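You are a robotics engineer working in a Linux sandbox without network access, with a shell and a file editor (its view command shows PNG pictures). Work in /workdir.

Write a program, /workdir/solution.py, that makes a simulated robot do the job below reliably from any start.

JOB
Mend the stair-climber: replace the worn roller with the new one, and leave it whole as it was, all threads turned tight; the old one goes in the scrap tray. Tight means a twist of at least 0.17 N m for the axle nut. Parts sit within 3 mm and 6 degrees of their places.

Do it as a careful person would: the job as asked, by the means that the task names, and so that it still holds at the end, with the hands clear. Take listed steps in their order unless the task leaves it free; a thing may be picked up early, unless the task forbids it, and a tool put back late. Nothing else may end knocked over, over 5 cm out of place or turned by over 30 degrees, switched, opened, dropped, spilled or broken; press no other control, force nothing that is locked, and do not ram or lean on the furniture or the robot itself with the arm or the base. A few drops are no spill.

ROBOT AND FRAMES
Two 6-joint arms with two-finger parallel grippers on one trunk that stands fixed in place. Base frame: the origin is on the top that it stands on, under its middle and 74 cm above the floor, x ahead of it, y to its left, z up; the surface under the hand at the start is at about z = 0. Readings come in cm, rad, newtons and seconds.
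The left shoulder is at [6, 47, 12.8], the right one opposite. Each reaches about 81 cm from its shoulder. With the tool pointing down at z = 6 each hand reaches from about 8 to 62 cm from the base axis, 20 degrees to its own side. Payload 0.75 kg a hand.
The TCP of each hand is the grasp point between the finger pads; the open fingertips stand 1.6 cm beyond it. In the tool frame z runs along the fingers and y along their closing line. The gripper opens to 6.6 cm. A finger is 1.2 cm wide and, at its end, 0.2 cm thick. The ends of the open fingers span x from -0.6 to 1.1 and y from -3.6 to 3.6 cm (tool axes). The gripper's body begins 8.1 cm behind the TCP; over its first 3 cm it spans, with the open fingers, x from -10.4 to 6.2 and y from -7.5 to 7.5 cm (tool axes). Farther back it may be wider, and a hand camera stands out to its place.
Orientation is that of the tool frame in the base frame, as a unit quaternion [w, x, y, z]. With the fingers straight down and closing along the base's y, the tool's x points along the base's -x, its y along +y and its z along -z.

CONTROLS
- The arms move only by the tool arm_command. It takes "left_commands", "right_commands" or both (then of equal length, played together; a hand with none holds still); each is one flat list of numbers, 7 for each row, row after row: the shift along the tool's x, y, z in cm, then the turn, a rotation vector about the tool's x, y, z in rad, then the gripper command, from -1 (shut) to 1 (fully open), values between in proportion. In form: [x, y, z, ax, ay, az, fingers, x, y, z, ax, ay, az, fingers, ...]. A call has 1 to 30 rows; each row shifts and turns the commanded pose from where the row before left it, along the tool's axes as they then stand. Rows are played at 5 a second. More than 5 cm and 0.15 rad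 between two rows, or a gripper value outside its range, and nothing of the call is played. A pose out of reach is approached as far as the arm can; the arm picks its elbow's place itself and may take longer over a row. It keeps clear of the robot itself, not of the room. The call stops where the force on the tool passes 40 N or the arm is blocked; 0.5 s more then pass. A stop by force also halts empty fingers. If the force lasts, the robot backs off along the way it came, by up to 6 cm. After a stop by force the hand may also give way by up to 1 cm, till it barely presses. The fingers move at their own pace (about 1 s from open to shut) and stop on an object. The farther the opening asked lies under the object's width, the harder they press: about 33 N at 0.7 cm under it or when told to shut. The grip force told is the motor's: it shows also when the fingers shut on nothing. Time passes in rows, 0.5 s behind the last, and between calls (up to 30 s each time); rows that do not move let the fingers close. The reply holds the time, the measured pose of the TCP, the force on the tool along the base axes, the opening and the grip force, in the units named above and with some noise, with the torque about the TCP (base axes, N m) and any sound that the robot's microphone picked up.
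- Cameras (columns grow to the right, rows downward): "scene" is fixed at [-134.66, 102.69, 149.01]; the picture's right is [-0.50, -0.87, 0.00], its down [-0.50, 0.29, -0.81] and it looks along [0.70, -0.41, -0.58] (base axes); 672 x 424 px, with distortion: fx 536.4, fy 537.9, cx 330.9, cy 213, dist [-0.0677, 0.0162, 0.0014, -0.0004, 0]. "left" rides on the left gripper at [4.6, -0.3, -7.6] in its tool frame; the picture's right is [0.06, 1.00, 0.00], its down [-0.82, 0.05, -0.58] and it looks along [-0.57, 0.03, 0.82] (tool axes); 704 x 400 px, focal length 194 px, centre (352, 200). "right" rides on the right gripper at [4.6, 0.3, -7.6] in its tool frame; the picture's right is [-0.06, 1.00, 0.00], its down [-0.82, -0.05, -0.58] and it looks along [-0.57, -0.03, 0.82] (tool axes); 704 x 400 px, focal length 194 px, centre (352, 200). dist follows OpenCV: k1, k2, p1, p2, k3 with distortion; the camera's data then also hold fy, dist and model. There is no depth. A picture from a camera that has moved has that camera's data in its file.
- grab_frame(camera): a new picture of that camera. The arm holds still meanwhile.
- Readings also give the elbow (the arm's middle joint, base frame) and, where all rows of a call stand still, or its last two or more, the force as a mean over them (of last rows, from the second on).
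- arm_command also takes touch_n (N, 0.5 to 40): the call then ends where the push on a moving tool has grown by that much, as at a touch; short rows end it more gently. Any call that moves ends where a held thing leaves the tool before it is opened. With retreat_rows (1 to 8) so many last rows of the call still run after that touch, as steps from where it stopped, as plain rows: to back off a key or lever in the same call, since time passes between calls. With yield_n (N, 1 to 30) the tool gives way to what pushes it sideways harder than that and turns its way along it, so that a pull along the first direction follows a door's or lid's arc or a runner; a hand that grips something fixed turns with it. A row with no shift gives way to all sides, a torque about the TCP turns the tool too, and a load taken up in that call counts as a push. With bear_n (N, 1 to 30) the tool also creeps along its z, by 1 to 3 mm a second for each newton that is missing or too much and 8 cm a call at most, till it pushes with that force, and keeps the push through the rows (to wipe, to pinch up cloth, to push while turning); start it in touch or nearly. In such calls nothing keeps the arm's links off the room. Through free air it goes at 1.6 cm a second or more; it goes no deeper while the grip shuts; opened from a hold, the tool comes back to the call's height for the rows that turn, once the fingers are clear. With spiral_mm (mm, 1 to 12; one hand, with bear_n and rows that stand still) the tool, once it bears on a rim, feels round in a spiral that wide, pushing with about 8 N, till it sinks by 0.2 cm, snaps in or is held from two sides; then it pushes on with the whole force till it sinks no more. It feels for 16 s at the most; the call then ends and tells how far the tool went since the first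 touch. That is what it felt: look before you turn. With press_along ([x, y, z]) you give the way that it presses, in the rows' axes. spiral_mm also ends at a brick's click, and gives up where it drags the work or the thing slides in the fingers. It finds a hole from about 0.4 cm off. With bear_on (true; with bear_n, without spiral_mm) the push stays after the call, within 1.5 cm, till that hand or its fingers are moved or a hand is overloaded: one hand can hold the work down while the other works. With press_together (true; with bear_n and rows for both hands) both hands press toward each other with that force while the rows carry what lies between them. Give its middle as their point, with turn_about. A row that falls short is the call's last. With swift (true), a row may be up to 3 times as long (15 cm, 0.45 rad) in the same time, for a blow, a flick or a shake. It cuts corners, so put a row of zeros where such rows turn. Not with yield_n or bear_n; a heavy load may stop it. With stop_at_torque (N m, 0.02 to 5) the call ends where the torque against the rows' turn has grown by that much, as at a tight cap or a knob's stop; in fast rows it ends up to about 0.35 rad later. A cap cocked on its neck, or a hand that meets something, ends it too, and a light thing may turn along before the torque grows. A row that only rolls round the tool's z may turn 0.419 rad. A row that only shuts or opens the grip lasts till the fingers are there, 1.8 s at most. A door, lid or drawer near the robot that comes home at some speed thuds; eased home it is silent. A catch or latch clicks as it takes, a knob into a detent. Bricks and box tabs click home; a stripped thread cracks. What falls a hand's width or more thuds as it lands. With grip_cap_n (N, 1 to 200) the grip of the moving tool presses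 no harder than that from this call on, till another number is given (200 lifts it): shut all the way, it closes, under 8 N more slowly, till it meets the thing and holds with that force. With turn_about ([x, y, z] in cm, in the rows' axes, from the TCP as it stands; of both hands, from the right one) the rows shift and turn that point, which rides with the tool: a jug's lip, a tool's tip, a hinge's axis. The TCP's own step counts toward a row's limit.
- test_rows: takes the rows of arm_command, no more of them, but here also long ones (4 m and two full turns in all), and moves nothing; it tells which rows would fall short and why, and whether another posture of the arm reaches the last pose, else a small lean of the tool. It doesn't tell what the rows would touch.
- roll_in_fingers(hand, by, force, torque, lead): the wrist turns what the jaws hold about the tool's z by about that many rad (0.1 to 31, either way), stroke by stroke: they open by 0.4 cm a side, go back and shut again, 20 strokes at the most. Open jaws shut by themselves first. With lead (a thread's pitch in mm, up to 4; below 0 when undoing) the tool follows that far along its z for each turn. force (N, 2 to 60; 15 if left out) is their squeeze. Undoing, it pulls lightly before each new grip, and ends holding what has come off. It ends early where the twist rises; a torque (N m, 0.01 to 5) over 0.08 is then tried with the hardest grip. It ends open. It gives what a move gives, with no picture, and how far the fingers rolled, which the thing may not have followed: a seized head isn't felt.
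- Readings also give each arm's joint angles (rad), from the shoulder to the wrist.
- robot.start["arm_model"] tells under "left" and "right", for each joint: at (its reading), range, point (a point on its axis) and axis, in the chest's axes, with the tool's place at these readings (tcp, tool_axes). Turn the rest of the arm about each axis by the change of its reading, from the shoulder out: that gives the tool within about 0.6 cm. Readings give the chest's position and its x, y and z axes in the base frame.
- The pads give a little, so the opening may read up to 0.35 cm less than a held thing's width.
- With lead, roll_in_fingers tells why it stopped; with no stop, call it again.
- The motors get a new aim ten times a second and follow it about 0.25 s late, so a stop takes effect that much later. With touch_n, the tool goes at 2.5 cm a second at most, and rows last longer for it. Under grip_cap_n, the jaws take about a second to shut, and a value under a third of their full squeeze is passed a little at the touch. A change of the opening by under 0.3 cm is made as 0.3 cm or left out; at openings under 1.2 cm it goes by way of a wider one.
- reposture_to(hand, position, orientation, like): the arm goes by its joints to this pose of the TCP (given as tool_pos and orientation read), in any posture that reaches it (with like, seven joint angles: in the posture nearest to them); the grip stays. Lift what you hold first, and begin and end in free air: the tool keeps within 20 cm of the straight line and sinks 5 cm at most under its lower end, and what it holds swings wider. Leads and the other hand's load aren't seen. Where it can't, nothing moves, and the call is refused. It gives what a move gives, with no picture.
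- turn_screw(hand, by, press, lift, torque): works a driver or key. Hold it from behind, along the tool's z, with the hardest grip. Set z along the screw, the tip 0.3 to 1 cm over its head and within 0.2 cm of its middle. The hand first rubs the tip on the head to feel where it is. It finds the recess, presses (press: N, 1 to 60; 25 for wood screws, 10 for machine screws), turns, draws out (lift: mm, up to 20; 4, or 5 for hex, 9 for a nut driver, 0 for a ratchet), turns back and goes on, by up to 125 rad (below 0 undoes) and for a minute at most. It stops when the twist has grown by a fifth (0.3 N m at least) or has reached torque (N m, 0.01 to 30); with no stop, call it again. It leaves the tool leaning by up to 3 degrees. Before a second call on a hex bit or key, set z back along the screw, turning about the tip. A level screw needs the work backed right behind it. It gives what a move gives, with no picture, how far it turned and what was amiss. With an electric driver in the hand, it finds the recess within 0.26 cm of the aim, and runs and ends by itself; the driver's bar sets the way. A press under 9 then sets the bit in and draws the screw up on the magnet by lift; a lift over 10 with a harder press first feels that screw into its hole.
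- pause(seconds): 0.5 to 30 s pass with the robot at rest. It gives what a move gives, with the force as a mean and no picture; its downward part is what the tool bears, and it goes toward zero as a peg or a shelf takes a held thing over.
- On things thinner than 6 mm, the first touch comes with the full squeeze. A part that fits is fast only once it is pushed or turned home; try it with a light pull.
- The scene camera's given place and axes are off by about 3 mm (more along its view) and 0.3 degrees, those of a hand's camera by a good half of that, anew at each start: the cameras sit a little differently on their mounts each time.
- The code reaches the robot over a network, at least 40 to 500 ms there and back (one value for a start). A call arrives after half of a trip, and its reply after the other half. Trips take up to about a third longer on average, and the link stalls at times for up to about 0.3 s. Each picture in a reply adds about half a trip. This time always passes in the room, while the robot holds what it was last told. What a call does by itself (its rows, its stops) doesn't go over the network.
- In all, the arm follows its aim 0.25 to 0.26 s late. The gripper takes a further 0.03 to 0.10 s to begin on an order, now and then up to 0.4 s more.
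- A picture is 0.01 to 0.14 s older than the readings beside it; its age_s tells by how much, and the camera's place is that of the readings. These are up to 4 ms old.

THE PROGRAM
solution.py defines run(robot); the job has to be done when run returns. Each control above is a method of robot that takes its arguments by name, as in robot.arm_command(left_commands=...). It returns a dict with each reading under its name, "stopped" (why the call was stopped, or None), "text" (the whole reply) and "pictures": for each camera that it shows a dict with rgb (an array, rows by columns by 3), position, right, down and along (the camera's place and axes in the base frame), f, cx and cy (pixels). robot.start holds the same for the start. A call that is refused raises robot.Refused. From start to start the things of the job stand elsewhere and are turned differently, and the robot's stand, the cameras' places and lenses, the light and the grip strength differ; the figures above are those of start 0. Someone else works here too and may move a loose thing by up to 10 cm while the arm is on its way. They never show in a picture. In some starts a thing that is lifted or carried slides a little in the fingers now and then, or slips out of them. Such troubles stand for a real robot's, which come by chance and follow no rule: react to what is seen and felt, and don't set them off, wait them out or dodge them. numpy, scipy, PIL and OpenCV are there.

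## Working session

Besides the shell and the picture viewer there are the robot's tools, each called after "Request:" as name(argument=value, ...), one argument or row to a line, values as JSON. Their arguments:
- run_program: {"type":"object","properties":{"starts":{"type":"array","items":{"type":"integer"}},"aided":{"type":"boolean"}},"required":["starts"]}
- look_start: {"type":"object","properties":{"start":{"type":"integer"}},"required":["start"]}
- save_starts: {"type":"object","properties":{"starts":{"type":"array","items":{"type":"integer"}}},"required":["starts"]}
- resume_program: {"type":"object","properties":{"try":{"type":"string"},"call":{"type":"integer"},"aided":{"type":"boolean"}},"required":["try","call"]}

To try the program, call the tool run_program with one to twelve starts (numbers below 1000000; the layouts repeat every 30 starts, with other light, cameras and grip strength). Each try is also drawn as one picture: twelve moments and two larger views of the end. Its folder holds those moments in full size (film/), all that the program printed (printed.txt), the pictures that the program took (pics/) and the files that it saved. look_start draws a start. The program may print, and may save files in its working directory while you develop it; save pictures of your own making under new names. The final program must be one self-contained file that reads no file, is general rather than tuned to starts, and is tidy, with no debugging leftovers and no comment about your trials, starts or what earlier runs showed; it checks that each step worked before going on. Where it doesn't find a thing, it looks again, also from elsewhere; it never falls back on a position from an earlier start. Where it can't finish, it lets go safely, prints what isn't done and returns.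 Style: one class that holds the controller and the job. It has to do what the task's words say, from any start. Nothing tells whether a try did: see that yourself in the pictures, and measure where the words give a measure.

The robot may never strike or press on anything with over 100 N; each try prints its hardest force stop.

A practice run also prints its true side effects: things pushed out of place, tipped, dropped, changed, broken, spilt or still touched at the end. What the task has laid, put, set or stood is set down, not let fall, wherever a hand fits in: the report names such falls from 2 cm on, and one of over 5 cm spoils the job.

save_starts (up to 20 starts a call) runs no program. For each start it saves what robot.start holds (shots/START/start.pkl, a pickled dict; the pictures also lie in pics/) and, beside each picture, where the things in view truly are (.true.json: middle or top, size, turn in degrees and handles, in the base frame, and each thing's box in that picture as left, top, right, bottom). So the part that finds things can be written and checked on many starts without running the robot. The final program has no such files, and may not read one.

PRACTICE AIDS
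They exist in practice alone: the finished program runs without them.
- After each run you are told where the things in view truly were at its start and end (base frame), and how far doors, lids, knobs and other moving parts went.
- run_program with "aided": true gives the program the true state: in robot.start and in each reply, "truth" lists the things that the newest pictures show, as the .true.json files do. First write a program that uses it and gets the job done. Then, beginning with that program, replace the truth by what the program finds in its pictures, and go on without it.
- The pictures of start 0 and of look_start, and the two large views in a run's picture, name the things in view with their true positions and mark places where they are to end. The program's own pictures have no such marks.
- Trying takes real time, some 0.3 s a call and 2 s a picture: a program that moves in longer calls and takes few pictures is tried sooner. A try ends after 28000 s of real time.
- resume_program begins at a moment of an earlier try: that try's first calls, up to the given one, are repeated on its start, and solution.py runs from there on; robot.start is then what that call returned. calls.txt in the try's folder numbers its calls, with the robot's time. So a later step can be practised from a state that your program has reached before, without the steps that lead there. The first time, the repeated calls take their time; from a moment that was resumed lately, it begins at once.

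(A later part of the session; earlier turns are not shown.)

View /workdir/m.png

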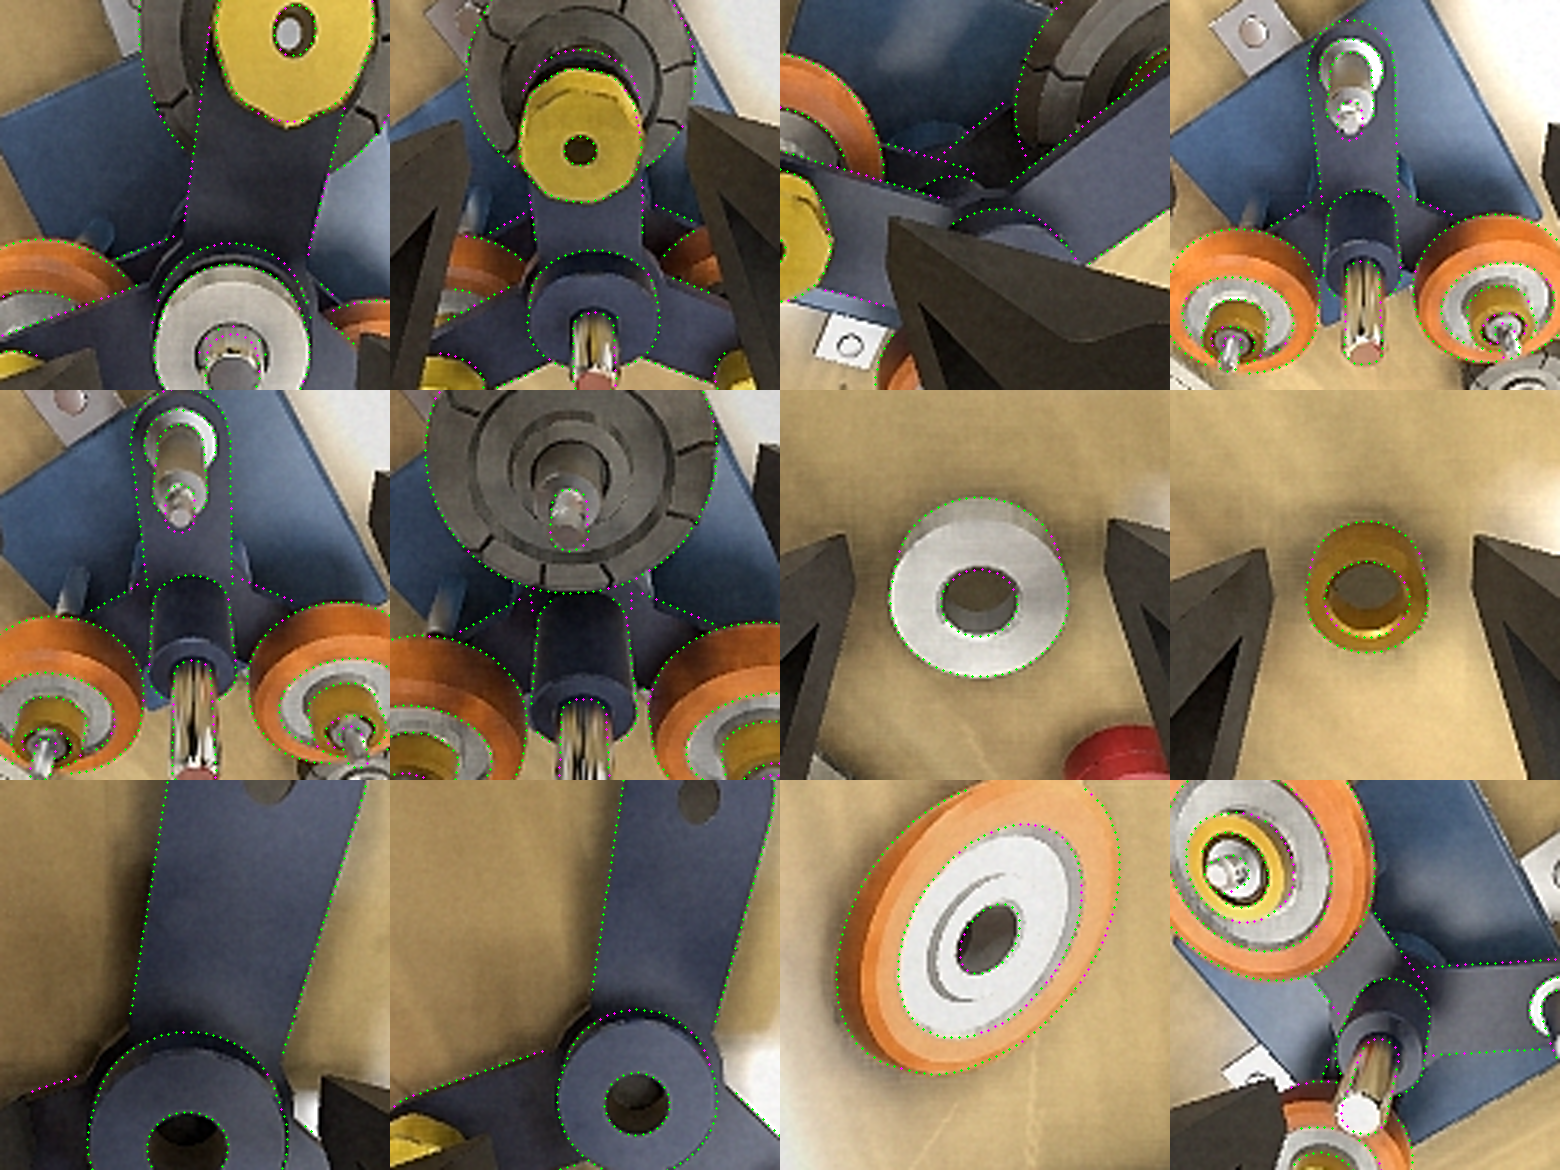

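```bash
cd /workdir && wc -l dev/*.py && cat dev/main.py
```

```text
   39 dev/base.py
   20 dev/e1.py
   41 dev/e2.py
   42 dev/e3.py
   41 dev/e4.py
   32 dev/e5.py
   66 dev/e6.py
   19 dev/geo.py
   28 dev/kin.py
  495 dev/main.py
   10 dev/mont.py
   19 dev/off.py
   10 dev/plot.py
   42 dev/t1.py
   68 dev/t2.py
   53 dev/t3.py
  107 dev/vis.py
   42 dev/wrap.py
 1174 total
"""Mend the stair-climber: swap its worn roller for the new one and build it up again."""
from types import SimpleNamespace as Data

import cv2
import numpy as np
from scipy.spatial.transform import Rotation

JOINTS = [0, 1, 3, 4, 5, 6]
SLACK = np.array([3.0, 15.0, 7.0, 4.0, 4.0, 4.5]) * 1e-3
TIP = 1.6
OPEN = 6.6
PARTS = {
    "cap": Data(seat=9.3, radius=1.4, height=1.8, hold=0.45, pin=10.6),
    "collar": Data(seat=8.2, radius=1.5, height=1.0, hold=0.25, pin=10.6),
    "nut": Data(seat=7.2, radius=1.18, height=1.6, hold=0.6, pin=7.8),
    "plate": Data(seat=6.7, radius=1.8, height=1.5, hold=0.75, pin=10.6),
    "spacer": Data(seat=5.7, radius=1.05, height=1.0, hold=0.25, pin=7.8),
    "roller": Data(seat=3.7, radius=2.78, height=2.0, hold=0.5, pin=7.8),
    "worn": Data(seat=3.7, radius=2.78, height=2.0, hold=0.5, pin=7.8),
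}
AXLES = [5.2 * np.array([np.cos(a), np.sin(a)]) for a in np.radians([0, 120, 240])]


def frame(position=(0, 0, 0), turn=(0, 0, 0)):
    pose = np.eye(4)
    pose[:3, :3] = Rotation.from_rotvec(turn).as_matrix()
    pose[:3, 3] = position
    return pose


def frame_of(position, axes):
    return frame(position, Rotation.from_matrix(np.transpose(axes)).as_rotvec())


def turn_of(pose):
    return Rotation.from_matrix(pose[:3, :3]).as_rotvec()


def inv(pose):
    return np.linalg.inv(pose)


def apply(pose, points):
    return np.asarray(points) @ pose[:3, :3].T + pose[:3, 3]


def downward(position, yaw):
    return frame(position, (0, 0, yaw)) @ np.diag([-1.0, 1.0, -1.0, 1.0])


def ramp(x, low, high):
    return np.clip((x - low) / (high - low), 0, 1)


def lathe(profile, centre=(0, 0), sides=40):
    a = np.arange(sides) * 2 * np.pi / sides
    return np.vstack([np.c_[centre[0] + r * np.cos(a), centre[1] + r * np.sin(a), np.full(sides, z)]
                      for r, z in profile])


def box(x, y, z):
    return np.array([[a, b, c] for a in x for b in y for c in z], float)


def likeness(colour, rgb):
    r, g, b = rgb[..., 0], rgb[..., 1], rgb[..., 2]
    top = rgb.max(-1) + 8
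    if colour == "red":
        return ramp((r - g) / top, 0.35, 0.55) * ramp((g - b) / top, 0.16, 0.06)
    if colour == "orange":
        return ramp((r - g) / top, 0.17, 0.32) * ramp((g - b) / top, 0.06, 0.16)
    if colour == "yellow":
        return ramp((np.minimum(r, g) - b) / top, 0.3, 0.5) * ramp((r - g) / top, 0.3, 0.2)
    if colour == "blue":
        return ramp((b - r) / top, -0.1, 0.15)
    if colour == "dark":
        return ramp(top, 150, 70)
    return None


class Trouble(Exception):
    pass


class Mender:
    def __init__(self, robot):
        self.robot = robot
        self.reading = robot.start
        self.arms = {hand: self.make_arm(hand) for hand in ("left", "right")}
        self.site = None
        self.worn = None
        self.mounted = {"cap", "collar", "plate", "spacer", "worn", "nut0", "nut1", "nut2"}

    # ------------------------------------------------------------ kinematics

    def make_arm(self, hand):
        start = self.robot.start
        model = start["arm_model"][hand]
        chest = frame_of(start["chest position"], start["chest axes"])
        axes = np.array(model["axis"])[JOINTS] @ chest[:3, :3].T
        arm = Data(hand=hand, at=np.array(model["at"])[JOINTS], limits=np.array(model["range"])[JOINTS],
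                   points=apply(chest, np.array(model["point"])[JOINTS]),
                   axes=axes / np.linalg.norm(axes, axis=1, keepdims=True),
                   tool=chest @ frame_of(model["tcp"], model["tool_axes"]),
                   errors=np.zeros(8), fix=np.eye(4), sightings=[], opening=OPEN, held=None,
                   way=np.zeros(6), bias=np.zeros(6))
        arm.q = self.read_joints(arm)
        arm.command = arm.q.copy()
        arm.given_mount = inv(self.forward(arm, arm.q)[0]) @ self.camera_of(start["pictures"][hand])
        arm.mount = arm.given_mount
        return arm

    @staticmethod
    def camera_of(picture):
        return frame_of(picture["position"], [picture[k] for k in ("right", "down", "along")])

    @staticmethod
    def forward(arm, q):
        turns = Rotation.from_rotvec(arm.axes * (q - arm.at)[:, None]).as_matrix()
        pose, points, axes = np.eye(4), [], []
        for turn, point, axis in zip(turns, arm.points, arm.axes):
            points.append(apply(pose, point))
            axes.append(pose[:3, :3] @ axis)
            step = np.eye(4)
            step[:3, :3], step[:3, 3] = turn, point - turn @ point
            pose = pose @ step
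        pose = pose @ arm.tool
        return pose, np.vstack([np.cross(axes, pose[:3, 3] - points).T, np.transpose(axes)])

    @staticmethod
    def gap(goal, pose):
        return np.r_[goal[:3, 3] - pose[:3, 3], turn_of(goal @ inv(pose))]

    def modelled(self, arm, q, errors):
        jacobian = self.forward(arm, q)[1]
        q = q + errors[:6]
        q[1:3] -= errors[6:] * jacobian[2, 1:3] / 35
        return self.forward(arm, q)

    def tool_pose(self, arm, q=None):
        return arm.fix @ self.modelled(arm, arm.q if q is None else q, arm.errors)[0]

    def solve(self, arm, goal, q, true=True):
        goal = inv(arm.fix) @ goal if true else goal
        for _ in range(40):
            pose, jacobian = self.modelled(arm, q, arm.errors) if true else self.forward(arm, q)
            step = np.linalg.lstsq(jacobian, self.gap(goal, pose), rcond=None)[0]
            q = q + step * min(1, 0.3 / max(abs(step).max(), 1e-9))
            if abs(step).max() < 2e-5:
                return q
        return None

    def read_joints(self, arm):
        q = np.array(self.reading[arm.hand + "_joint angles"])[JOINTS]
        pose, jacobian = self.forward(arm, q)
        told = frame(self.reading[arm.hand + "_tool_pos"],
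                     Rotation.from_quat(np.roll(self.reading[arm.hand + "_orientation"], -1)).as_rotvec())
        weight = 1 / np.array([0.012] * 3 + [8e-4] * 3)
        rows = np.vstack([np.eye(6) / 8e-4, jacobian * weight[:, None]])
        return q + np.linalg.lstsq(rows, np.r_[np.zeros(6), self.gap(told, pose) * weight], rcond=None)[0]

    # ---------------------------------------------------------------- motion

    def take_reading(self, reply):
        self.reading = reply
        for arm in self.arms.values():
            arm.q = self.read_joints(arm)

    def width(self, arm):
        return self.reading[arm.hand + "_width"]

    def send(self, arm, rows, **options):
        for k in range(0, len(rows), 30):
            flat = [float(v) for row in rows[k:k + 30] for v in row]
            self.take_reading(self.robot.arm_command(**{arm.hand + "_commands": flat}, **options))
            if self.reading["stopped"]:
                arm.command, arm.way = arm.q + arm.bias, np.zeros(6)
                raise Trouble(self.reading["stopped"])

    @staticmethod
    def still(arm, count):
        return [[0, 0, 0, 0, 0, 0, 2 * arm.opening / OPEN - 1]] * count

    def play(self, arm, commands, rest=1, **options):
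        rows, last = [], self.forward(arm, arm.command)[0]
        for command in commands:
            pose = self.forward(arm, command)[0]
            step = inv(last) @ pose
            count = int(max(np.linalg.norm(step[:3, 3]) / 4.8, np.linalg.norm(turn_of(step)) / 0.145)) + 1
            for k in range(count):
                back = frame(turn=-turn_of(step) * k / count)
                rows.append([*apply(back, step[:3, 3] / count), *turn_of(step) / count, 2 * arm.opening / OPEN - 1])
            last, arm.command = pose, command
        self.send(arm, rows + self.still(arm, rest), **options)

    def roll(self, arm, angle, pace=0.41, **options):
        turn = angle - arm.command[5]
        count = int(abs(turn) / pace) + 1
        arm.command = np.r_[arm.command[:5], angle]
        self.send(arm, [[0, 0, 0, 0, 0, turn / count, 2 * arm.opening / OPEN - 1]] * count, **options)

    def move(self, arm, *goals, pace=3.0, rest=1, free=True):
        path, q, last = [], arm.q, self.tool_pose(arm)
        for goal in goals:
            gap = self.gap(goal, last)
            length = max(np.linalg.norm(gap[:3]) / pace, np.linalg.norm(gap[3:]) / 0.135)
            shares = list(np.linspace(0, 1, int(length) + 2)[1:])
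            if goal is goals[-1]:
                shares.insert(-1, 1 - shares[0] * 0.2)
            for share in shares:
                pose = frame(turn=gap[3:] * share) @ last
                pose[:3, 3] = last[:3, 3] + gap[:3] * share
                q = self.solve(arm, pose, q)
                if q is None:
                    raise Trouble("a pose is out of reach")
                path.append(q)
            last = goal
        commands, lag, turning, moved = [], arm.command - arm.q, arm.q.copy(), np.zeros(6, bool)
        for q in path:
            going = abs(q - turning) > 0.003
            arm.way[going] = np.sign(q - turning)[going]
            turning[going], moved = q[going], moved | going
            lag = np.where(going, arm.bias + arm.way * SLACK, lag)
            commands.append(q + lag)
        self.play(arm, commands, rest)
        if free:
            seen = arm.command - arm.q - arm.way * SLACK
            arm.bias[moved] += 0.5 * (seen - arm.bias)[moved]

    def glide(self, arm, goal):
        for _ in range(14):
            left = self.tool_pose(arm)[2, 3] - goal[2, 3]
            if left < 0.1:
                return
            step = self.solve(arm, frame((0, 0, max(left - 0.5, 0.35 * left))) @ goal, arm.q) - arm.q
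            self.play(arm, [arm.command + 0.6 * step, arm.command + step], rest=0)
        raise Trouble("the hand doesn't get down")

    def offset(self, arm, goal, point):
        pose = self.tool_pose(arm)
        jacobian = self.forward(arm, arm.q)[1]
        jacobian = jacobian[:3] + np.cross(jacobian[3:].T, pose[:3, :3] @ point).T
        side = jacobian[:, 0] / np.linalg.norm(jacobian[:, 0])
        axes = np.array([np.cross(side, (0, 0, 1)), side, (0, 0, 1)])
        return axes @ (apply(goal, point) - apply(pose, point)), axes @ jacobian

    def settle(self, arm, goal, point=(0, 0, TIP), within=0.05):
        for _ in range(16):
            miss, jacobian = self.offset(arm, goal, point)
            if np.hypot(*miss[:2]) < within:
                return True
            step = np.zeros(6)
            for axis, joint in ((0, 4 if abs(miss[0]) > 0.1 else 2), (1, 0 if abs(miss[1]) > 0.12 else 3)):
                if abs(miss[axis]) > 0.6 * within:
                    step[joint] = miss[axis] / jacobian[axis, joint]
            way = np.where(step, np.sign(step), arm.way)
            step += 0.5 * (way - arm.way) * SLACK
            arm.way = way
            self.play(arm, [arm.command + step])
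        return False

    def heave(self, arm, rise):
        way = -np.sign(rise)
        command = arm.command.copy()
        command[1] = arm.q[1] + arm.bias[1] + way * SLACK[1] + rise / self.forward(arm, arm.q)[1][2, 1]
        before, arm.way[1] = self.tool_pose(arm)[2, 3], way
        self.play(arm, [(arm.command + command) / 2, command], rest=2)
        return self.tool_pose(arm)[2, 3] - before

    def relax(self, arm):
        arm.way = np.zeros(6)
        self.play(arm, [arm.q + arm.bias], rest=0)

    def push(self, arm, force):
        jacobian = self.forward(arm, arm.q)[1]
        return -force * jacobian[2] / 100 / np.array([50, 120, 200, 50, 40, 10])

    def jaws(self, arm, opening, **options):
        arm.opening = opening
        self.play(arm, [], rest=2, **options)

    # ---------------------------------------------------------------- vision

    def snap(self, arm):
        picture = self.robot.grab_frame(camera=arm.hand)["pictures"][arm.hand]
        arm.q = self.solve(arm, self.camera_of(picture) @ inv(arm.given_mount), arm.q, true=False)
        view = Data(image=picture["rgb"].astype(np.float32), f=picture["f"], q=arm.q, width=self.width(arm),
                    centre=np.array([picture["cx"], picture["cy"]]) - 0.5)
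        view.camera = self.tool_pose(arm) @ arm.mount
        view.mask = self.finger_mask(arm, view)
        return view

    @staticmethod
    def project(view, points):
        return points[..., :2] / np.maximum(points[..., 2:], 0.3) * view.f + view.centre

    def finger_mask(self, arm, view):
        mask = np.zeros(view.image.shape[:2], np.uint8)
        pieces = ([(0.75, 0.13, 1.89), (0.75, 0.23, 1.89), (-0.29, 0.13, 1.89), (-1.6, 0.1, -5.7), (1.85, 1.65, -2.9),
                   (1.5, 0.1, -5.7), (1.0, 3.0, -5.7)],
                  [(1.75, 1.5, -2.4), (2.0, 4.5, -2.6), (1.0, 7.0, -4.0), (-1.0, 7.0, -6.0), (-1.6, 0.1, -6.0)])
        for side in (-1, 1):
            for piece in pieces:
                points = (np.array(piece) + (0, view.width / 2, 0)) * (1, side, 1)
                self.cover(mask, self.project(view, apply(inv(arm.mount), points)), 4)
        return mask

    @staticmethod
    def cover(mask, pixels, rim):
        hull = cv2.convexHull(np.round(np.clip(pixels, -3000, 3000) * 8).astype(np.int32))
        cv2.fillConvexPoly(mask, hull, 1, shift=3)
        cv2.polylines(mask, [hull], True, 1, rim, shift=3)

    def outline(self, view, points):
        pixels = self.project(view, points)
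        hull = cv2.convexHull(pixels.astype(np.float32), returnPoints=False)[:, 0]
        hull = np.r_[hull, hull[0]]
        sides = np.diff(pixels[hull], axis=0)
        lengths = np.maximum(np.hypot(*sides.T), 1e-6)
        ends = np.r_[0, np.cumsum(lengths)]
        count = int(np.clip(ends[-1] / 2.5, 8, 400))
        along = (np.arange(count) + 0.5) * ends[-1] / count
        k = np.searchsorted(ends, along) - 1
        share, a, b = (along - ends[k]) / lengths[k], points[hull[k]], points[hull[k + 1]]
        share = share * a[:, 2] / (share * a[:, 2] + (1 - share) * b[:, 2])
        return a + share[:, None] * (b - a), (sides / lengths[:, None])[k][:, ::-1] * (1, -1)

    def visible(self, view, shapes, pose, mask):
        mask, eye, found = mask.copy(), inv(pose)[:3, 3], []
        rows, columns = mask.shape
        order = sorted(shapes, key=lambda s: (-round(s[0][:, 2].min(), 2), np.hypot(*(s[0].mean(0) - eye)[:2])))
        for cloud, colour, solid in order:
            points = apply(pose, cloud)
            if points[:, 2].min() < 1:
                continue
            if colour:
                samples, normals = self.outline(view, points)
                u, v = np.round(self.project(view, samples)).astype(int).T
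                seen = (u > 2) & (u < columns - 3) & (v > 2) & (v < rows - 3)
                seen[seen] = mask[v[seen], u[seen]] == 0
                if seen.any():
                    found.append((colour, samples[seen], normals[seen], cloud))
            if solid:
                self.cover(mask, self.project(view, points), 3)
        return found, mask

    @staticmethod
    def find_edges(view, pixels, normals, colour, reach):
        steps = np.arange(-reach - 2, reach + 2.01, 0.5)
        strip = 0
        for side in (-0.8, 0, 0.8):
            grid = (pixels + side * normals[:, ::-1] * (1, -1))[:, None] + steps[None, :, None] * normals[:, None]
            strip = strip + cv2.remap(view.image, grid.astype(np.float32), None, cv2.INTER_LINEAR,
                                      borderMode=cv2.BORDER_REPLICATE) / 3
        slope, steps = np.linalg.norm(strip[:, 2:] - strip[:, :-2], axis=-1), steps[1:-1]
        response = np.minimum(slope / (0.25 * strip.mean(-1)[:, 1:-1] + 12), 1.5)
        alike = likeness(colour.lstrip("-"), strip)
        if alike is not None:
            alike = np.pad(-alike if colour[0] == "-" else alike, ((0, 0), (2, 2)), "edge")
            response *= np.clip(alike[:, :-6] - alike[:, 6:], 0, 1)
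        response *= np.exp(-0.5 * (steps / (reach + 1)) ** 2)
        response[:, :3] = response[:, -3:] = 0
        each, peak = np.arange(len(pixels)), response.argmax(1)
        strength = response[each, peak]
        window = np.clip(peak[:, None] + np.arange(-2, 3), 0, len(steps) - 1)
        peak = window[each, slope[each[:, None], window].argmax(1)]
        window = np.clip(peak[:, None] + np.arange(-2, 3), 0, len(steps) - 1)
        mass = slope[each[:, None], window]
        mass = np.maximum(mass - 0.4 * mass.max(1, keepdims=True), 0) + 1e-6
        return (mass * steps[window]).sum(1) / mass.sum(1), ramp(strength, 0.1, 0.5)

    def fit(self, view, shapes, prior, spread, mask=None, reaches=(6, 4, 2, 2), pose=None):
        pose = prior if pose is None else pose
        stiffness = np.diag(1 / np.array(spread, float) ** 2)
        for reach in reaches:
            found = self.visible(view, shapes, pose, view.mask if mask is None else mask)[0]
            if not found:
                return Data(pose=pose, share=0.0, count=0)
            edges = [self.find_edges(view, self.project(view, s), n, colour, reach) for colour, s, n, _ in found]
            offsets, strength = (np.concatenate([e[k] for e in edges]) for k in (0, 1))
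            samples, normals = (np.concatenate([f[k] for f in found]) for k in (1, 2))
            hits = self.project(view, samples) + normals * offsets[:, None]
            own = apply(inv(pose), samples)
            for k in range(6):
                points = apply(pose, own)
                miss = ((hits - self.project(view, points)) * normals).sum(1)
                slope = np.c_[normals, -(normals * points[:, :2]).sum(1) / points[:, 2]] * view.f / points[:, 2:]
                slope = slope @ pose[:3, :3]
                jacobian = np.c_[slope, np.cross(own, slope)]
                weight = strength / (1 + (miss / max(0.7, reach * 0.6 ** k)) ** 2) ** 2
                drift = inv(prior) @ pose
                information = (jacobian.T * weight) @ jacobian
                step = np.linalg.solve(information + stiffness, (jacobian.T * weight) @ miss
                                       - stiffness @ np.r_[drift[:3, 3], turn_of(drift)])
                pose = pose @ frame(step[:3], step[3:])
        good = (abs(miss) < 1.0) & (strength > 0.2)
        return Data(pose=pose, share=good.mean(), count=int(good.sum()), information=information,
                    pixels=self.project(view, points), good=good)

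    def calibrate_mount(self, arm, view):
        lines = (((0.75, 0.23, 1.894), (1.531, 1.34, -1.5), 24), ((-0.288, 0.13, 1.894), (0.75, 0.13, 1.894), 7),
                 ((-1.302, 0.13, -4.0), (-0.288, 0.13, 1.894), 40))

        def sample(x):
            mount = frame(x[:3]) @ arm.given_mount @ frame(turn=x[3:])
            pixels, normals = [], []
            for side in (-1, 1):
                for a, b, count in lines:
                    points = (np.linspace(a, b, count + 4)[2:-2] + (0, view.width / 2, 0)) * (1, side, 1)
                    line = self.project(view, apply(inv(mount), points))
                    along = (line[-1] - line[0]) / np.linalg.norm(line[-1] - line[0])
                    pixels.append(line)
                    normals.append(np.tile(side * along[::-1] * (1, -1), (count, 1)))
            return mount, np.vstack(pixels), np.vstack(normals)

        x, stiffness = np.zeros(6), np.diag(1 / np.array([0.17] * 3 + [0.003] * 3) ** 2)
        for reach in (14, 14, 10, 6, 3, 3, 2):
            _, pixels, normals = sample(x)
            miss, strength = self.find_edges(view, pixels, normals, "dark", reach)
            weight = 2 * strength / (1 + (miss * 3 / reach) ** 2) ** 2
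            jacobian = np.array([((sample(x + d * 1e-3)[1] - pixels) * normals).sum(1) / 1e-3 for d in np.eye(6)]).T
            x = x + np.linalg.solve((jacobian.T * weight) @ jacobian + stiffness,
                                    (jacobian.T * weight) @ miss - stiffness @ x)
        arm.mount = sample(x)[0]
        return weight.mean() > 0.6

    # ----------------------------------------------------------------- shapes

    @staticmethod
    def shapes(kind):
        if kind in ("roller", "worn"):
            tyre = lathe([(2.59, 0), (2.78, 0.47), (2.78, 1.53), (2.59, 2.0)])
            if kind == "worn":
                return [(tyre, "any", True)]
            return [(tyre, "orange", True), (lathe([(1.93, 1.9)]), "-orange", False)]
        if kind == "nut":
            return [(lathe([(1.18, 0.3), (1.18, 1.55), (1.13, 1.6)]), "yellow", True),
                    (lathe([(0.31, 1.6)], sides=20), "-yellow", False)]
        if kind == "cap":
            return [(lathe([(1.4, 0), (1.4, 1.43), (1.03, 1.7), (0.3, 1.8)]), "red", True)]
        if kind == "collar":
            return [(lathe([(1.5, 0), (1.5, 1.0)]), None, True)]
        if kind == "spacer":
            return [(lathe([(1.05, 0), (1.05, 1.0)]), None, True)]
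        arms = [(np.vstack([lathe([(1.3, 0), (1.3, 0.5)], axle), lathe([(1.3, 0), (1.3, 0.5)], sides=12)]), "blue", True)
                for axle in AXLES]
        return arms + [(lathe([(2.2, 0.05), (2.2, 0.5)]), None, True), (lathe([(1.8, 0.5), (1.8, 1.5)]), None, True)]

    def seat(self, name):
        axle = AXLES[int(name[-1]) if name[-1].isdigit() else self.worn]
        kind = name.rstrip("012")
        height = PARTS[kind].seat
        return frame((0, 0, height) if kind in ("cap", "collar", "plate") else (*axle, height))

    def climber(self):
        shapes = [(box((-5.43, 5.43), (-5.43, 5.43), (0, 0.68)), "blue", True),
                  (lathe([(0.6, 6.7), (0.6, 10.6)]), None, True)]
        names = list(self.mounted)
        for k, axle in enumerate(AXLES):
            shapes.append((np.vstack([lathe([(1.3, 3.0), (1.3, 3.7)], c, 16) for c in (axle, (0, 0))]), None, True))
            if k != self.worn:
                names += [f"roller{k}", f"spacer{k}"]
        for name in names:
            shapes += [(apply(self.seat(name), cloud), colour, solid)
                       for cloud, colour, solid in self.shapes(name.rstrip("012"))]
        return shapes

    # ------------------------------------------------------------ calibration

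    def sight(self, arm, view, reaches=(6, 4, 2, 2), learn=True, pose=None):
        fit = self.fit(view, self.climber(), inv(view.camera) @ self.site if pose is None else pose,
                       [1, 1, 1, 0.1, 0.1, 0.1], reaches=reaches)
        if fit.share < 0.4 or fit.count < 80:
            return False
        if learn:
            arm.sightings.append((view.q, inv(arm.mount @ fit.pose)))
            self.learn_errors(arm)
        view.camera = self.site @ inv(fit.pose)
        arm.fix = view.camera @ inv(arm.mount) @ inv(self.modelled(arm, view.q, arm.errors)[0])
        return True

    def learn_errors(self, arm):
        spread = np.r_[[0.05] * 6, 0.02, 0.02, 3, 3, 0.1]

        def misses(x):
            site = self.site @ frame((*x[8:10], 0), (0, 0, x[10]))
            gaps = [self.gap(site @ seen, self.modelled(arm, q, x[:8])[0]) for q, seen in arm.sightings]
            return np.r_[(np.array(gaps) / ([0.08] * 3 + [0.005] * 3)).ravel(), x / spread], site

        x = np.r_[arm.errors, 0, 0, 0]
        for _ in range(2):
            miss = misses(x)[0]
            jacobian = np.array([(misses(x + d * 1e-4)[0] - miss) / 1e-4 for d in np.eye(11)]).T
            x -= np.linalg.lstsq(jacobian, miss, rcond=None)[0]
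        arm.errors, self.site = x[:8], misses(x)[1]
```

```bash
cd /workdir && cat dev/wrap.py && cat dev/e6.py && cat dev/off.py && cat dev/t3.py
```

```text
# ======================= development harness (not part of the final program)
import pickle as _pk, time as _time, os as _os, traceback as _tb
np.set_printoptions(suppress=True, linewidth=200, precision=2)
class _Rec:
    def __init__(s, robot):
        s._r = robot; s.start = robot.start; s.Refused = robot.Refused; s.n = 0; s.log = open('log.txt', 'w'); s.truth = robot.start.get('truth'); s.t0 = _time.time()
    def say(s, *a): print(f'[{s.n}]', *a, file=s.log, flush=True)
    def __getattr__(s, name):
        def call(**kw):
            r = getattr(s._r, name)(**kw); s.n += 1
            if r.get('truth'): s.truth = r['truth']
            if name not in ('grab_frame',):
                known = ('clock', 'left', 'right', 'chest', 'head')
                extra = [l for l in r['text'].split('\n') if not l.startswith(known)]
                if extra or r['stopped'] or name != 'arm_command': s.say('  !', name, {k: v for k, v in kw.items() if 'commands' not in k}, r['stopped'], extra)
            return r
        return call
def say(*a): REC.say(*a)
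def truth(name): return [(t['centre'], t['yaw'], t['tilt']) for t in (REC.truth or []) if name in t['name']]
def harness(robot):
    global REC
    REC = _Rec(robot); _os.makedirs('v', exist_ok=True)
    snap0 = Mender.snap
    def snap(self, arm):
        v = snap0(self, arm); v.n = REC.n
        d = dict(vars(v)); d['image'] = None; d['mask'] = None
        cv2.imwrite(f'v/{REC.n:04d}.png', v.image.astype('u1')[..., ::-1])
        _pk.dump(dict(view=d, hand=arm.hand, mount=arm.mount, site=self.site, mounted=set(self.mounted), held=arm.held, worn=self.worn, truth=REC.truth), open(f'v/{REC.n:04d}.pkl', 'wb'))
        return v
    Mender.snap = snap
    return REC
def save_state(m, tag):
    d = {k: v for k, v in vars(m).items() if k not in ('robot', 'reading')}
    _pk.dump((REC.n, d), open(f'state_{tag}.pkl', 'wb')); say('STATE', tag, 'real', round(_time.time() - REC.t0), 'clock', m.reading['clock'])
def load_state(robot, path):
    m = Mender.__new__(Mender); n, d = _pk.load(open(path, 'rb')); vars(m).update(d); m.robot = robot; m.reading = robot.start; REC.n = n
    return m
def status(m, arm, tag=''):
    p = m.tool_pose(arm); h = arm.hand; r = m.reading; s = inv(m.site) @ p
    say(tag, 'tip', apply(s, (0, 0, TIP)), 'ax', np.degrees(s[:2, 2]), 'lag', np.round((arm.command - arm.q) * 1e3).astype(int), 'F', r[h + '_wrist_force'], 'Tz', r[h + '_torque'][2], 'w', r[h + '_width'], r[h + '_finger_force'])
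import sys; sys.path.insert(0,'/workdir/dev')
rad=np.radians
def tipz(m,R): return apply(m.tool_pose(R),(0,0,TIP))[2]
def grab(m,R,name,yaw,shut=True):
    P=PARTS[name.rstrip('012')]; m.jaws(R,min(OPEN,2*P.radius+1.5))
    def goal(): return downward((m.site@m.seat(name))[:3,3]+(0,0,P.hold+TIP),rad(yaw))
    g=goal(); top=g.copy(); top[2,3]=14.5
    m.move(R,top,frame((0,0,max(P.height,1.6)+0.4))@g,rest=2); v=m.snap(R); say(m.sight(R,v)); status(m,R,name+' hover')
    g=goal(); m.move(R,frame((0,0,0.9))@g,pace=0.6); m.glide(R,g); status(m,R,'down')
    v=m.snap(R); say(m.sight(R,v,learn=False)); say(m.settle(R,g,within=0.1)); status(m,R,'settled')
    if shut: m.jaws(R,0); status(m,R,'shut'); m.snap(R)
    m.mounted.discard(name)
    return g
def park(m,R,name,xy,yaw=60,top=13.5):
    P=PARTS[name.rstrip('012')]
    p=m.tool_pose(R); up=p.copy(); up[2,3]=top; m.move(R,up,pace=0.7,free=False); status(m,R,'lifted'); m.snap(R); say(truth(name[:3])); R.fix=np.eye(4)
    g=downward((*xy,P.hold+TIP),rad(yaw)); m.move(R,downward((*xy,top),rad(yaw)),frame((0,0,1.2))@g,rest=1); m.glide(R,frame((0,0,0.4))@g); m.snap(R); status(m,R,'over table')
    for i in range(4):
        d=m.heave(R,-0.4); status(m,R,f'lower {d:.2f}')
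        if d>-0.15: break
    m.relax(R); m.jaws(R,min(OPEN,2*P.radius+1.5)); status(m,R,'let go'); m.snap(R)
    m.move(R,frame((0,0,3))@g); m.snap(R); say(truth(name[:3])); m.move(R,downward((*xy,14.5),rad(yaw)))
def calib(robot,m):
    R=m.arms['right']; L=m.arms['left']
    T={t['name']:t for t in robot.start['truth']}; H=np.array(T['hub cap']['centre']); H[2]=0
    m.site=frame(H); m.worn=2
    m.move(L,downward((24,47,26),0))
    m.move(R,downward((19,-22,27),rad(55)))
    v=m.snap(R); say(m.calibrate_mount(R,v),R.mount[:3,3]-R.given_mount[:3,3])
    import vis,geo
    for k,(d,y) in enumerate([((0,0,19),74),((0,0,15),20),((0,0,15),130),((0,-6,15),74)]):
        m.move(R,downward(H+d,rad(y)),rest=3); v=m.snap(R); P=inv(v.camera)@m.site
        if k==0: P=vis.coarse(v.image,geo.model(geo.G),P,v.mask)
        say(m.sight(R,v,(10,7,4,2,2),pose=P),np.degrees(R.errors),R.fix[:3,3],m.site[:2,3]); R.fix=np.eye(4)
def unscrew(m,R,name,yaw,lo,hi):
    g=grab(m,R,name,yaw,shut=False); m.jaws(R,3.4)
    for k in range(16):
        m.roll(R,hi); m.jaws(R,0)
        if k==0:
            T=[]
            for i in range(12): m.roll(R,R.command[5]-0.03); T.append((m.reading['right_torque'][2],round((R.q[5]-R.command[5])*1e3)))
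            say(T)
        z0=tipz(m,R); m.roll(R,lo); status(m,R,f'turned {k} {z0:.2f}')
        if k>=8:
            d=m.heave(R,0.4); say('pull',round(d,2),m.reading['right_wrist_force']); m.snap(R); say(truth('nut'))
            if d>0.22: break
            m.relax(R)
        m.jaws(R,3.4)
        if tipz(m,R)<7.6: say('raise',m.heave(R,7.85-tipz(m,R)))
def run(robot):
    robot=harness(robot); m=Mender(robot); R=m.arms['right']; calib(robot,m); H=m.site[:3,3]
    save_state(m,'cal')
    g=grab(m,R,'cap',74); c0=R.command.copy()
    for f in range(4,50,4):
        m.play(R,[c0-m.push(R,f)],rest=1); status(m,R,f'pull {f}')
        if m.tool_pose(R)[2,3]>g[2,3]+0.6: break
    park(m,R,'cap',(27,-24))
    grab(m,R,'collar',74); park(m,R,'collar',(27,-30))
    save_state(m,'collar')
    for name,xy,yaw,lo,hi in (('nut2',(21.5,-24),60,-0.6,2.9),('nut0',(21.5,-30),110,-2.9,0.6),('nut1',(27,-36),0,-0.6,2.9)):
        unscrew(m,R,name,yaw,lo,hi); park(m,R,name,xy); save_state(m,name)
    grab(m,R,'plate',74); park(m,R,'plate',(9,-27),74,top=14.5); save_state(m,'plate')
    grab(m,R,'spacer',60); park(m,R,'spacer',(21.5,-36)); save_state(m,'spacer')
    grab(m,R,'worn',60); park(m,R,'worn',(16,4),74); save_state(m,'worn')
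    for d,y in (((0,0,14.5),74),((-2.6,-4.5,13),60),((-2.6,-4.5,10.5),60),((-2.6,-9,11),60),((0,-2,13.5),150)):
        m.move(R,downward(H+d,rad(y)),rest=3); m.snap(R)
import sys,pickle,glob,numpy as np,cv2
sys.path.insert(0,'/workdir/dev')
from main import *
np.set_printoptions(suppress=True,linewidth=200,precision=2)
def load(run,n):
    d=pickle.load(open(f'/workdir/runs/{run}/v/{n:04d}.pkl','rb')); v=Data(**d['view'])
    v.image=cv2.imread(f'/workdir/runs/{run}/v/{n:04d}.png')[...,::-1].astype('f4').copy()
    m=Mender.__new__(Mender); m.site=d['site']; m.mounted=d['mounted']; m.worn=d['worn']; vars(m).update(d.get('more',{}))
    arm=Data(mount=d['mount'],held=d['held'],hand='right'); m.arm=arm; v.mask=m.finger_mask(arm,v); return m,arm,v,d
def show(v,pts,box=None,sc=4):
    if box is None:
        P=np.vstack([p for p,c in pts]); c=(P.min(0)+P.max(0))/2; box=(int(np.clip(c[0]-65,0,574)),int(np.clip(c[1]-65,0,270)),130,130)
    x,y,w,h=box; im=cv2.resize(v.image[y:y+h,x:x+w].astype('u1')[...,::-1],None,fx=sc,fy=sc,interpolation=cv2.INTER_CUBIC)
    for P,col in pts:
        for u,t in P: cv2.circle(im,(int(round((u-x+0.5)*sc-0.5)),int(round((t-y+0.5)*sc-0.5))),1,col,-1)
    return im
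def showfit(v,f,**k): return show(v,[(f.pixels[f.good],(0,255,0)),(f.pixels[~f.good],(255,0,255))],**k)
def grid(ims,cols,out='/workdir/m.png'):
    ims=list(ims)+[ims[0]*0]*(-len(ims)%cols); cv2.imwrite(out,np.vstack([np.hstack(ims[k:k+cols]) for k in range(0,len(ims),cols)]))
import sys; sys.path.insert(0,'/workdir/dev')
from off import *
import main
from multiprocessing import Pool
lk0=main.likeness
def lk(colour,rgb):
    r,g,b=rgb[...,0],rgb[...,1],rgb[...,2]; top=rgb.max(-1)+8
    if colour=='brass': return ramp((r-b)/top,0.45,0.65)*ramp((r-g)/top,0.42,0.32)
    if colour=='pale': return ramp((top-8-rgb.min(-1))/top,0.28,0.1)*ramp(top,50,90)
    return lk0(colour,rgb)
main.likeness=lk
G=dict(iw=1.3,iz=3.55,wr=0.9,br=1.15,bz=6.65,sz=10.2,sr=0.6,pw=1.28,pd=1.85,pb=1.6,ph=0.68,spr=1.02,sph=0.66,cr=1.48,ch=0.68,st=0.3,ar=0.6,az=6.6,rb=0.66)
def parts(kind,G):
    if kind=='plate':
        return [(np.vstack([lathe([(G['pw'],0),(G['pw'],0.5)],c) for c in (a,(0,0))]),'blue',True) for a in AXLES]+[(lathe([(G['pd'],0.02),(G['pd'],0.5)]),None,True),(lathe([(G['pb'],0.5),(G['pb'],1.5)]),'any',True),(lathe([(G['ph'],1.5)]),'any',False)]
    if kind=='spacer': return [(lathe([(G['spr'],0),(G['spr'],1)]),'brass',True),(lathe([(G['sph'],1)]),'any',False)]
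    if kind=='collar': return [(lathe([(G['cr'],0),(G['cr'],1)]),'pale',True),(lathe([(G['ch'],1)]),'any',False)]
    if kind=='roller2': return Mender.shapes('roller')+[(lathe([(G['rb'],2)]),'any',False)]
    return Mender.shapes(kind)
def star(m,G):
    S=[(lathe([(G['br'],3.6),(G['br'],G['bz'])]),'any',True)]
    if 'cap' not in m.mounted: S.append((lathe([(G['sr'],9.21 if 'collar' in m.mounted else 8.21 if 'plate' in m.mounted else 6.7),(G['sr'],G['sz']-0.15),(G['sr']-0.15,G['sz'])]),'any',True))
    names=list(m.mounted)+['roller0','roller1','spacer0','spacer1']
    for k,a in enumerate(AXLES):
        S.append((np.vstack([lathe([(G['iw'],3),(G['iw'],G['iz'])],c) for c in (a,(0,0))]),'any',True))
        if k==2 and 'worn' not in m.mounted:
            S+=[(lathe([(G['wr'],3.6),(G['wr'],3.7)],a),'-blue',True),(lathe([(G['ar'],3.71),(G['ar'],G['az'])],a),'any',True)]
        if f'nut{k}' not in m.mounted: S.append((lathe([(G['st'],7.21 if 'plate' in m.mounted else 6.71),(G['st'],7.72),(G['st']-0.08,7.8)],a),'any',True))
    for n in names: S+=[(apply(m.seat(n),c),col,s) for c,col,s in parts(n.rstrip('012'),G)]
    return S
V=[]
for n in (45,50,74,79,158,162,484,486,488,490,492,463,439):
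    m,arm,v,d=load('012_start0',n); V.append((m,v,None,inv(v.camera)@m.site))
for n,kind,xy in ((68,'collar',(26.4,-30)),(70,'collar',(26.4,-30)),(457,'spacer',(20.5,-36.5)),(459,'spacer',(20.5,-36.5)),(433,'plate',(8.6,-27.6)),(435,'plate',(8.6,-27.6)),(488,'roller2',(2.6,-14.3)),(486,'roller2',(2.6,-14.3))):
    m,arm,v,d=load('012_start0',n); V.append((m,v,kind,inv(v.camera)@frame((xy[0]+0.3,xy[1]+0.1,0))))
def one(k,G,first=False):
    m,v,kind,P=V[k]; S=star(m,G) if kind is None else parts(kind,G)
    sp=[1,1,1,.1,.1,.1] if kind is None else [1,1,0.1,0.005,0.005,0.1]
    f=m.fit(v,S,P,sp,reaches=(10,6,4,2,2) if first else (2,2),pose=None if first else POSE[k])
    found=m.visible(v,S,f.pose,v.mask)[0]; sc=[]
    for col,s,n,_ in found:
        o,w=m.find_edges(v,m.project(v,s),n,col,2); sc.append(w*np.exp(-o**2/0.5))
    return f,np.concatenate(sc).mean()
POSE=[one(k,G,True)[0].pose for k in range(len(V))]
def score(G): return sum(one(k,G)[1] for k in range(len(V)))
if __name__=='__main__':
    with Pool(4) as p:
        for key in G:
            ds=np.arange(-3,4)*(0.08 if key in('iz','bz','sz','az') else 0.035); sc=p.map(score,[{**G,key:G[key]+d} for d in ds]); G[key]+=ds[int(np.argmax(sc))]; print(key,round(G[key],2),np.round((np.array(sc)-max(sc))*100,1))
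    ims=[]
    for k in (0,2,4,7,8,11,13,15,17,18,19,10):
        f,s=one(k,G); ims.append(showfit(V[k][1],f,sc=3))
    grid(ims,4)
```

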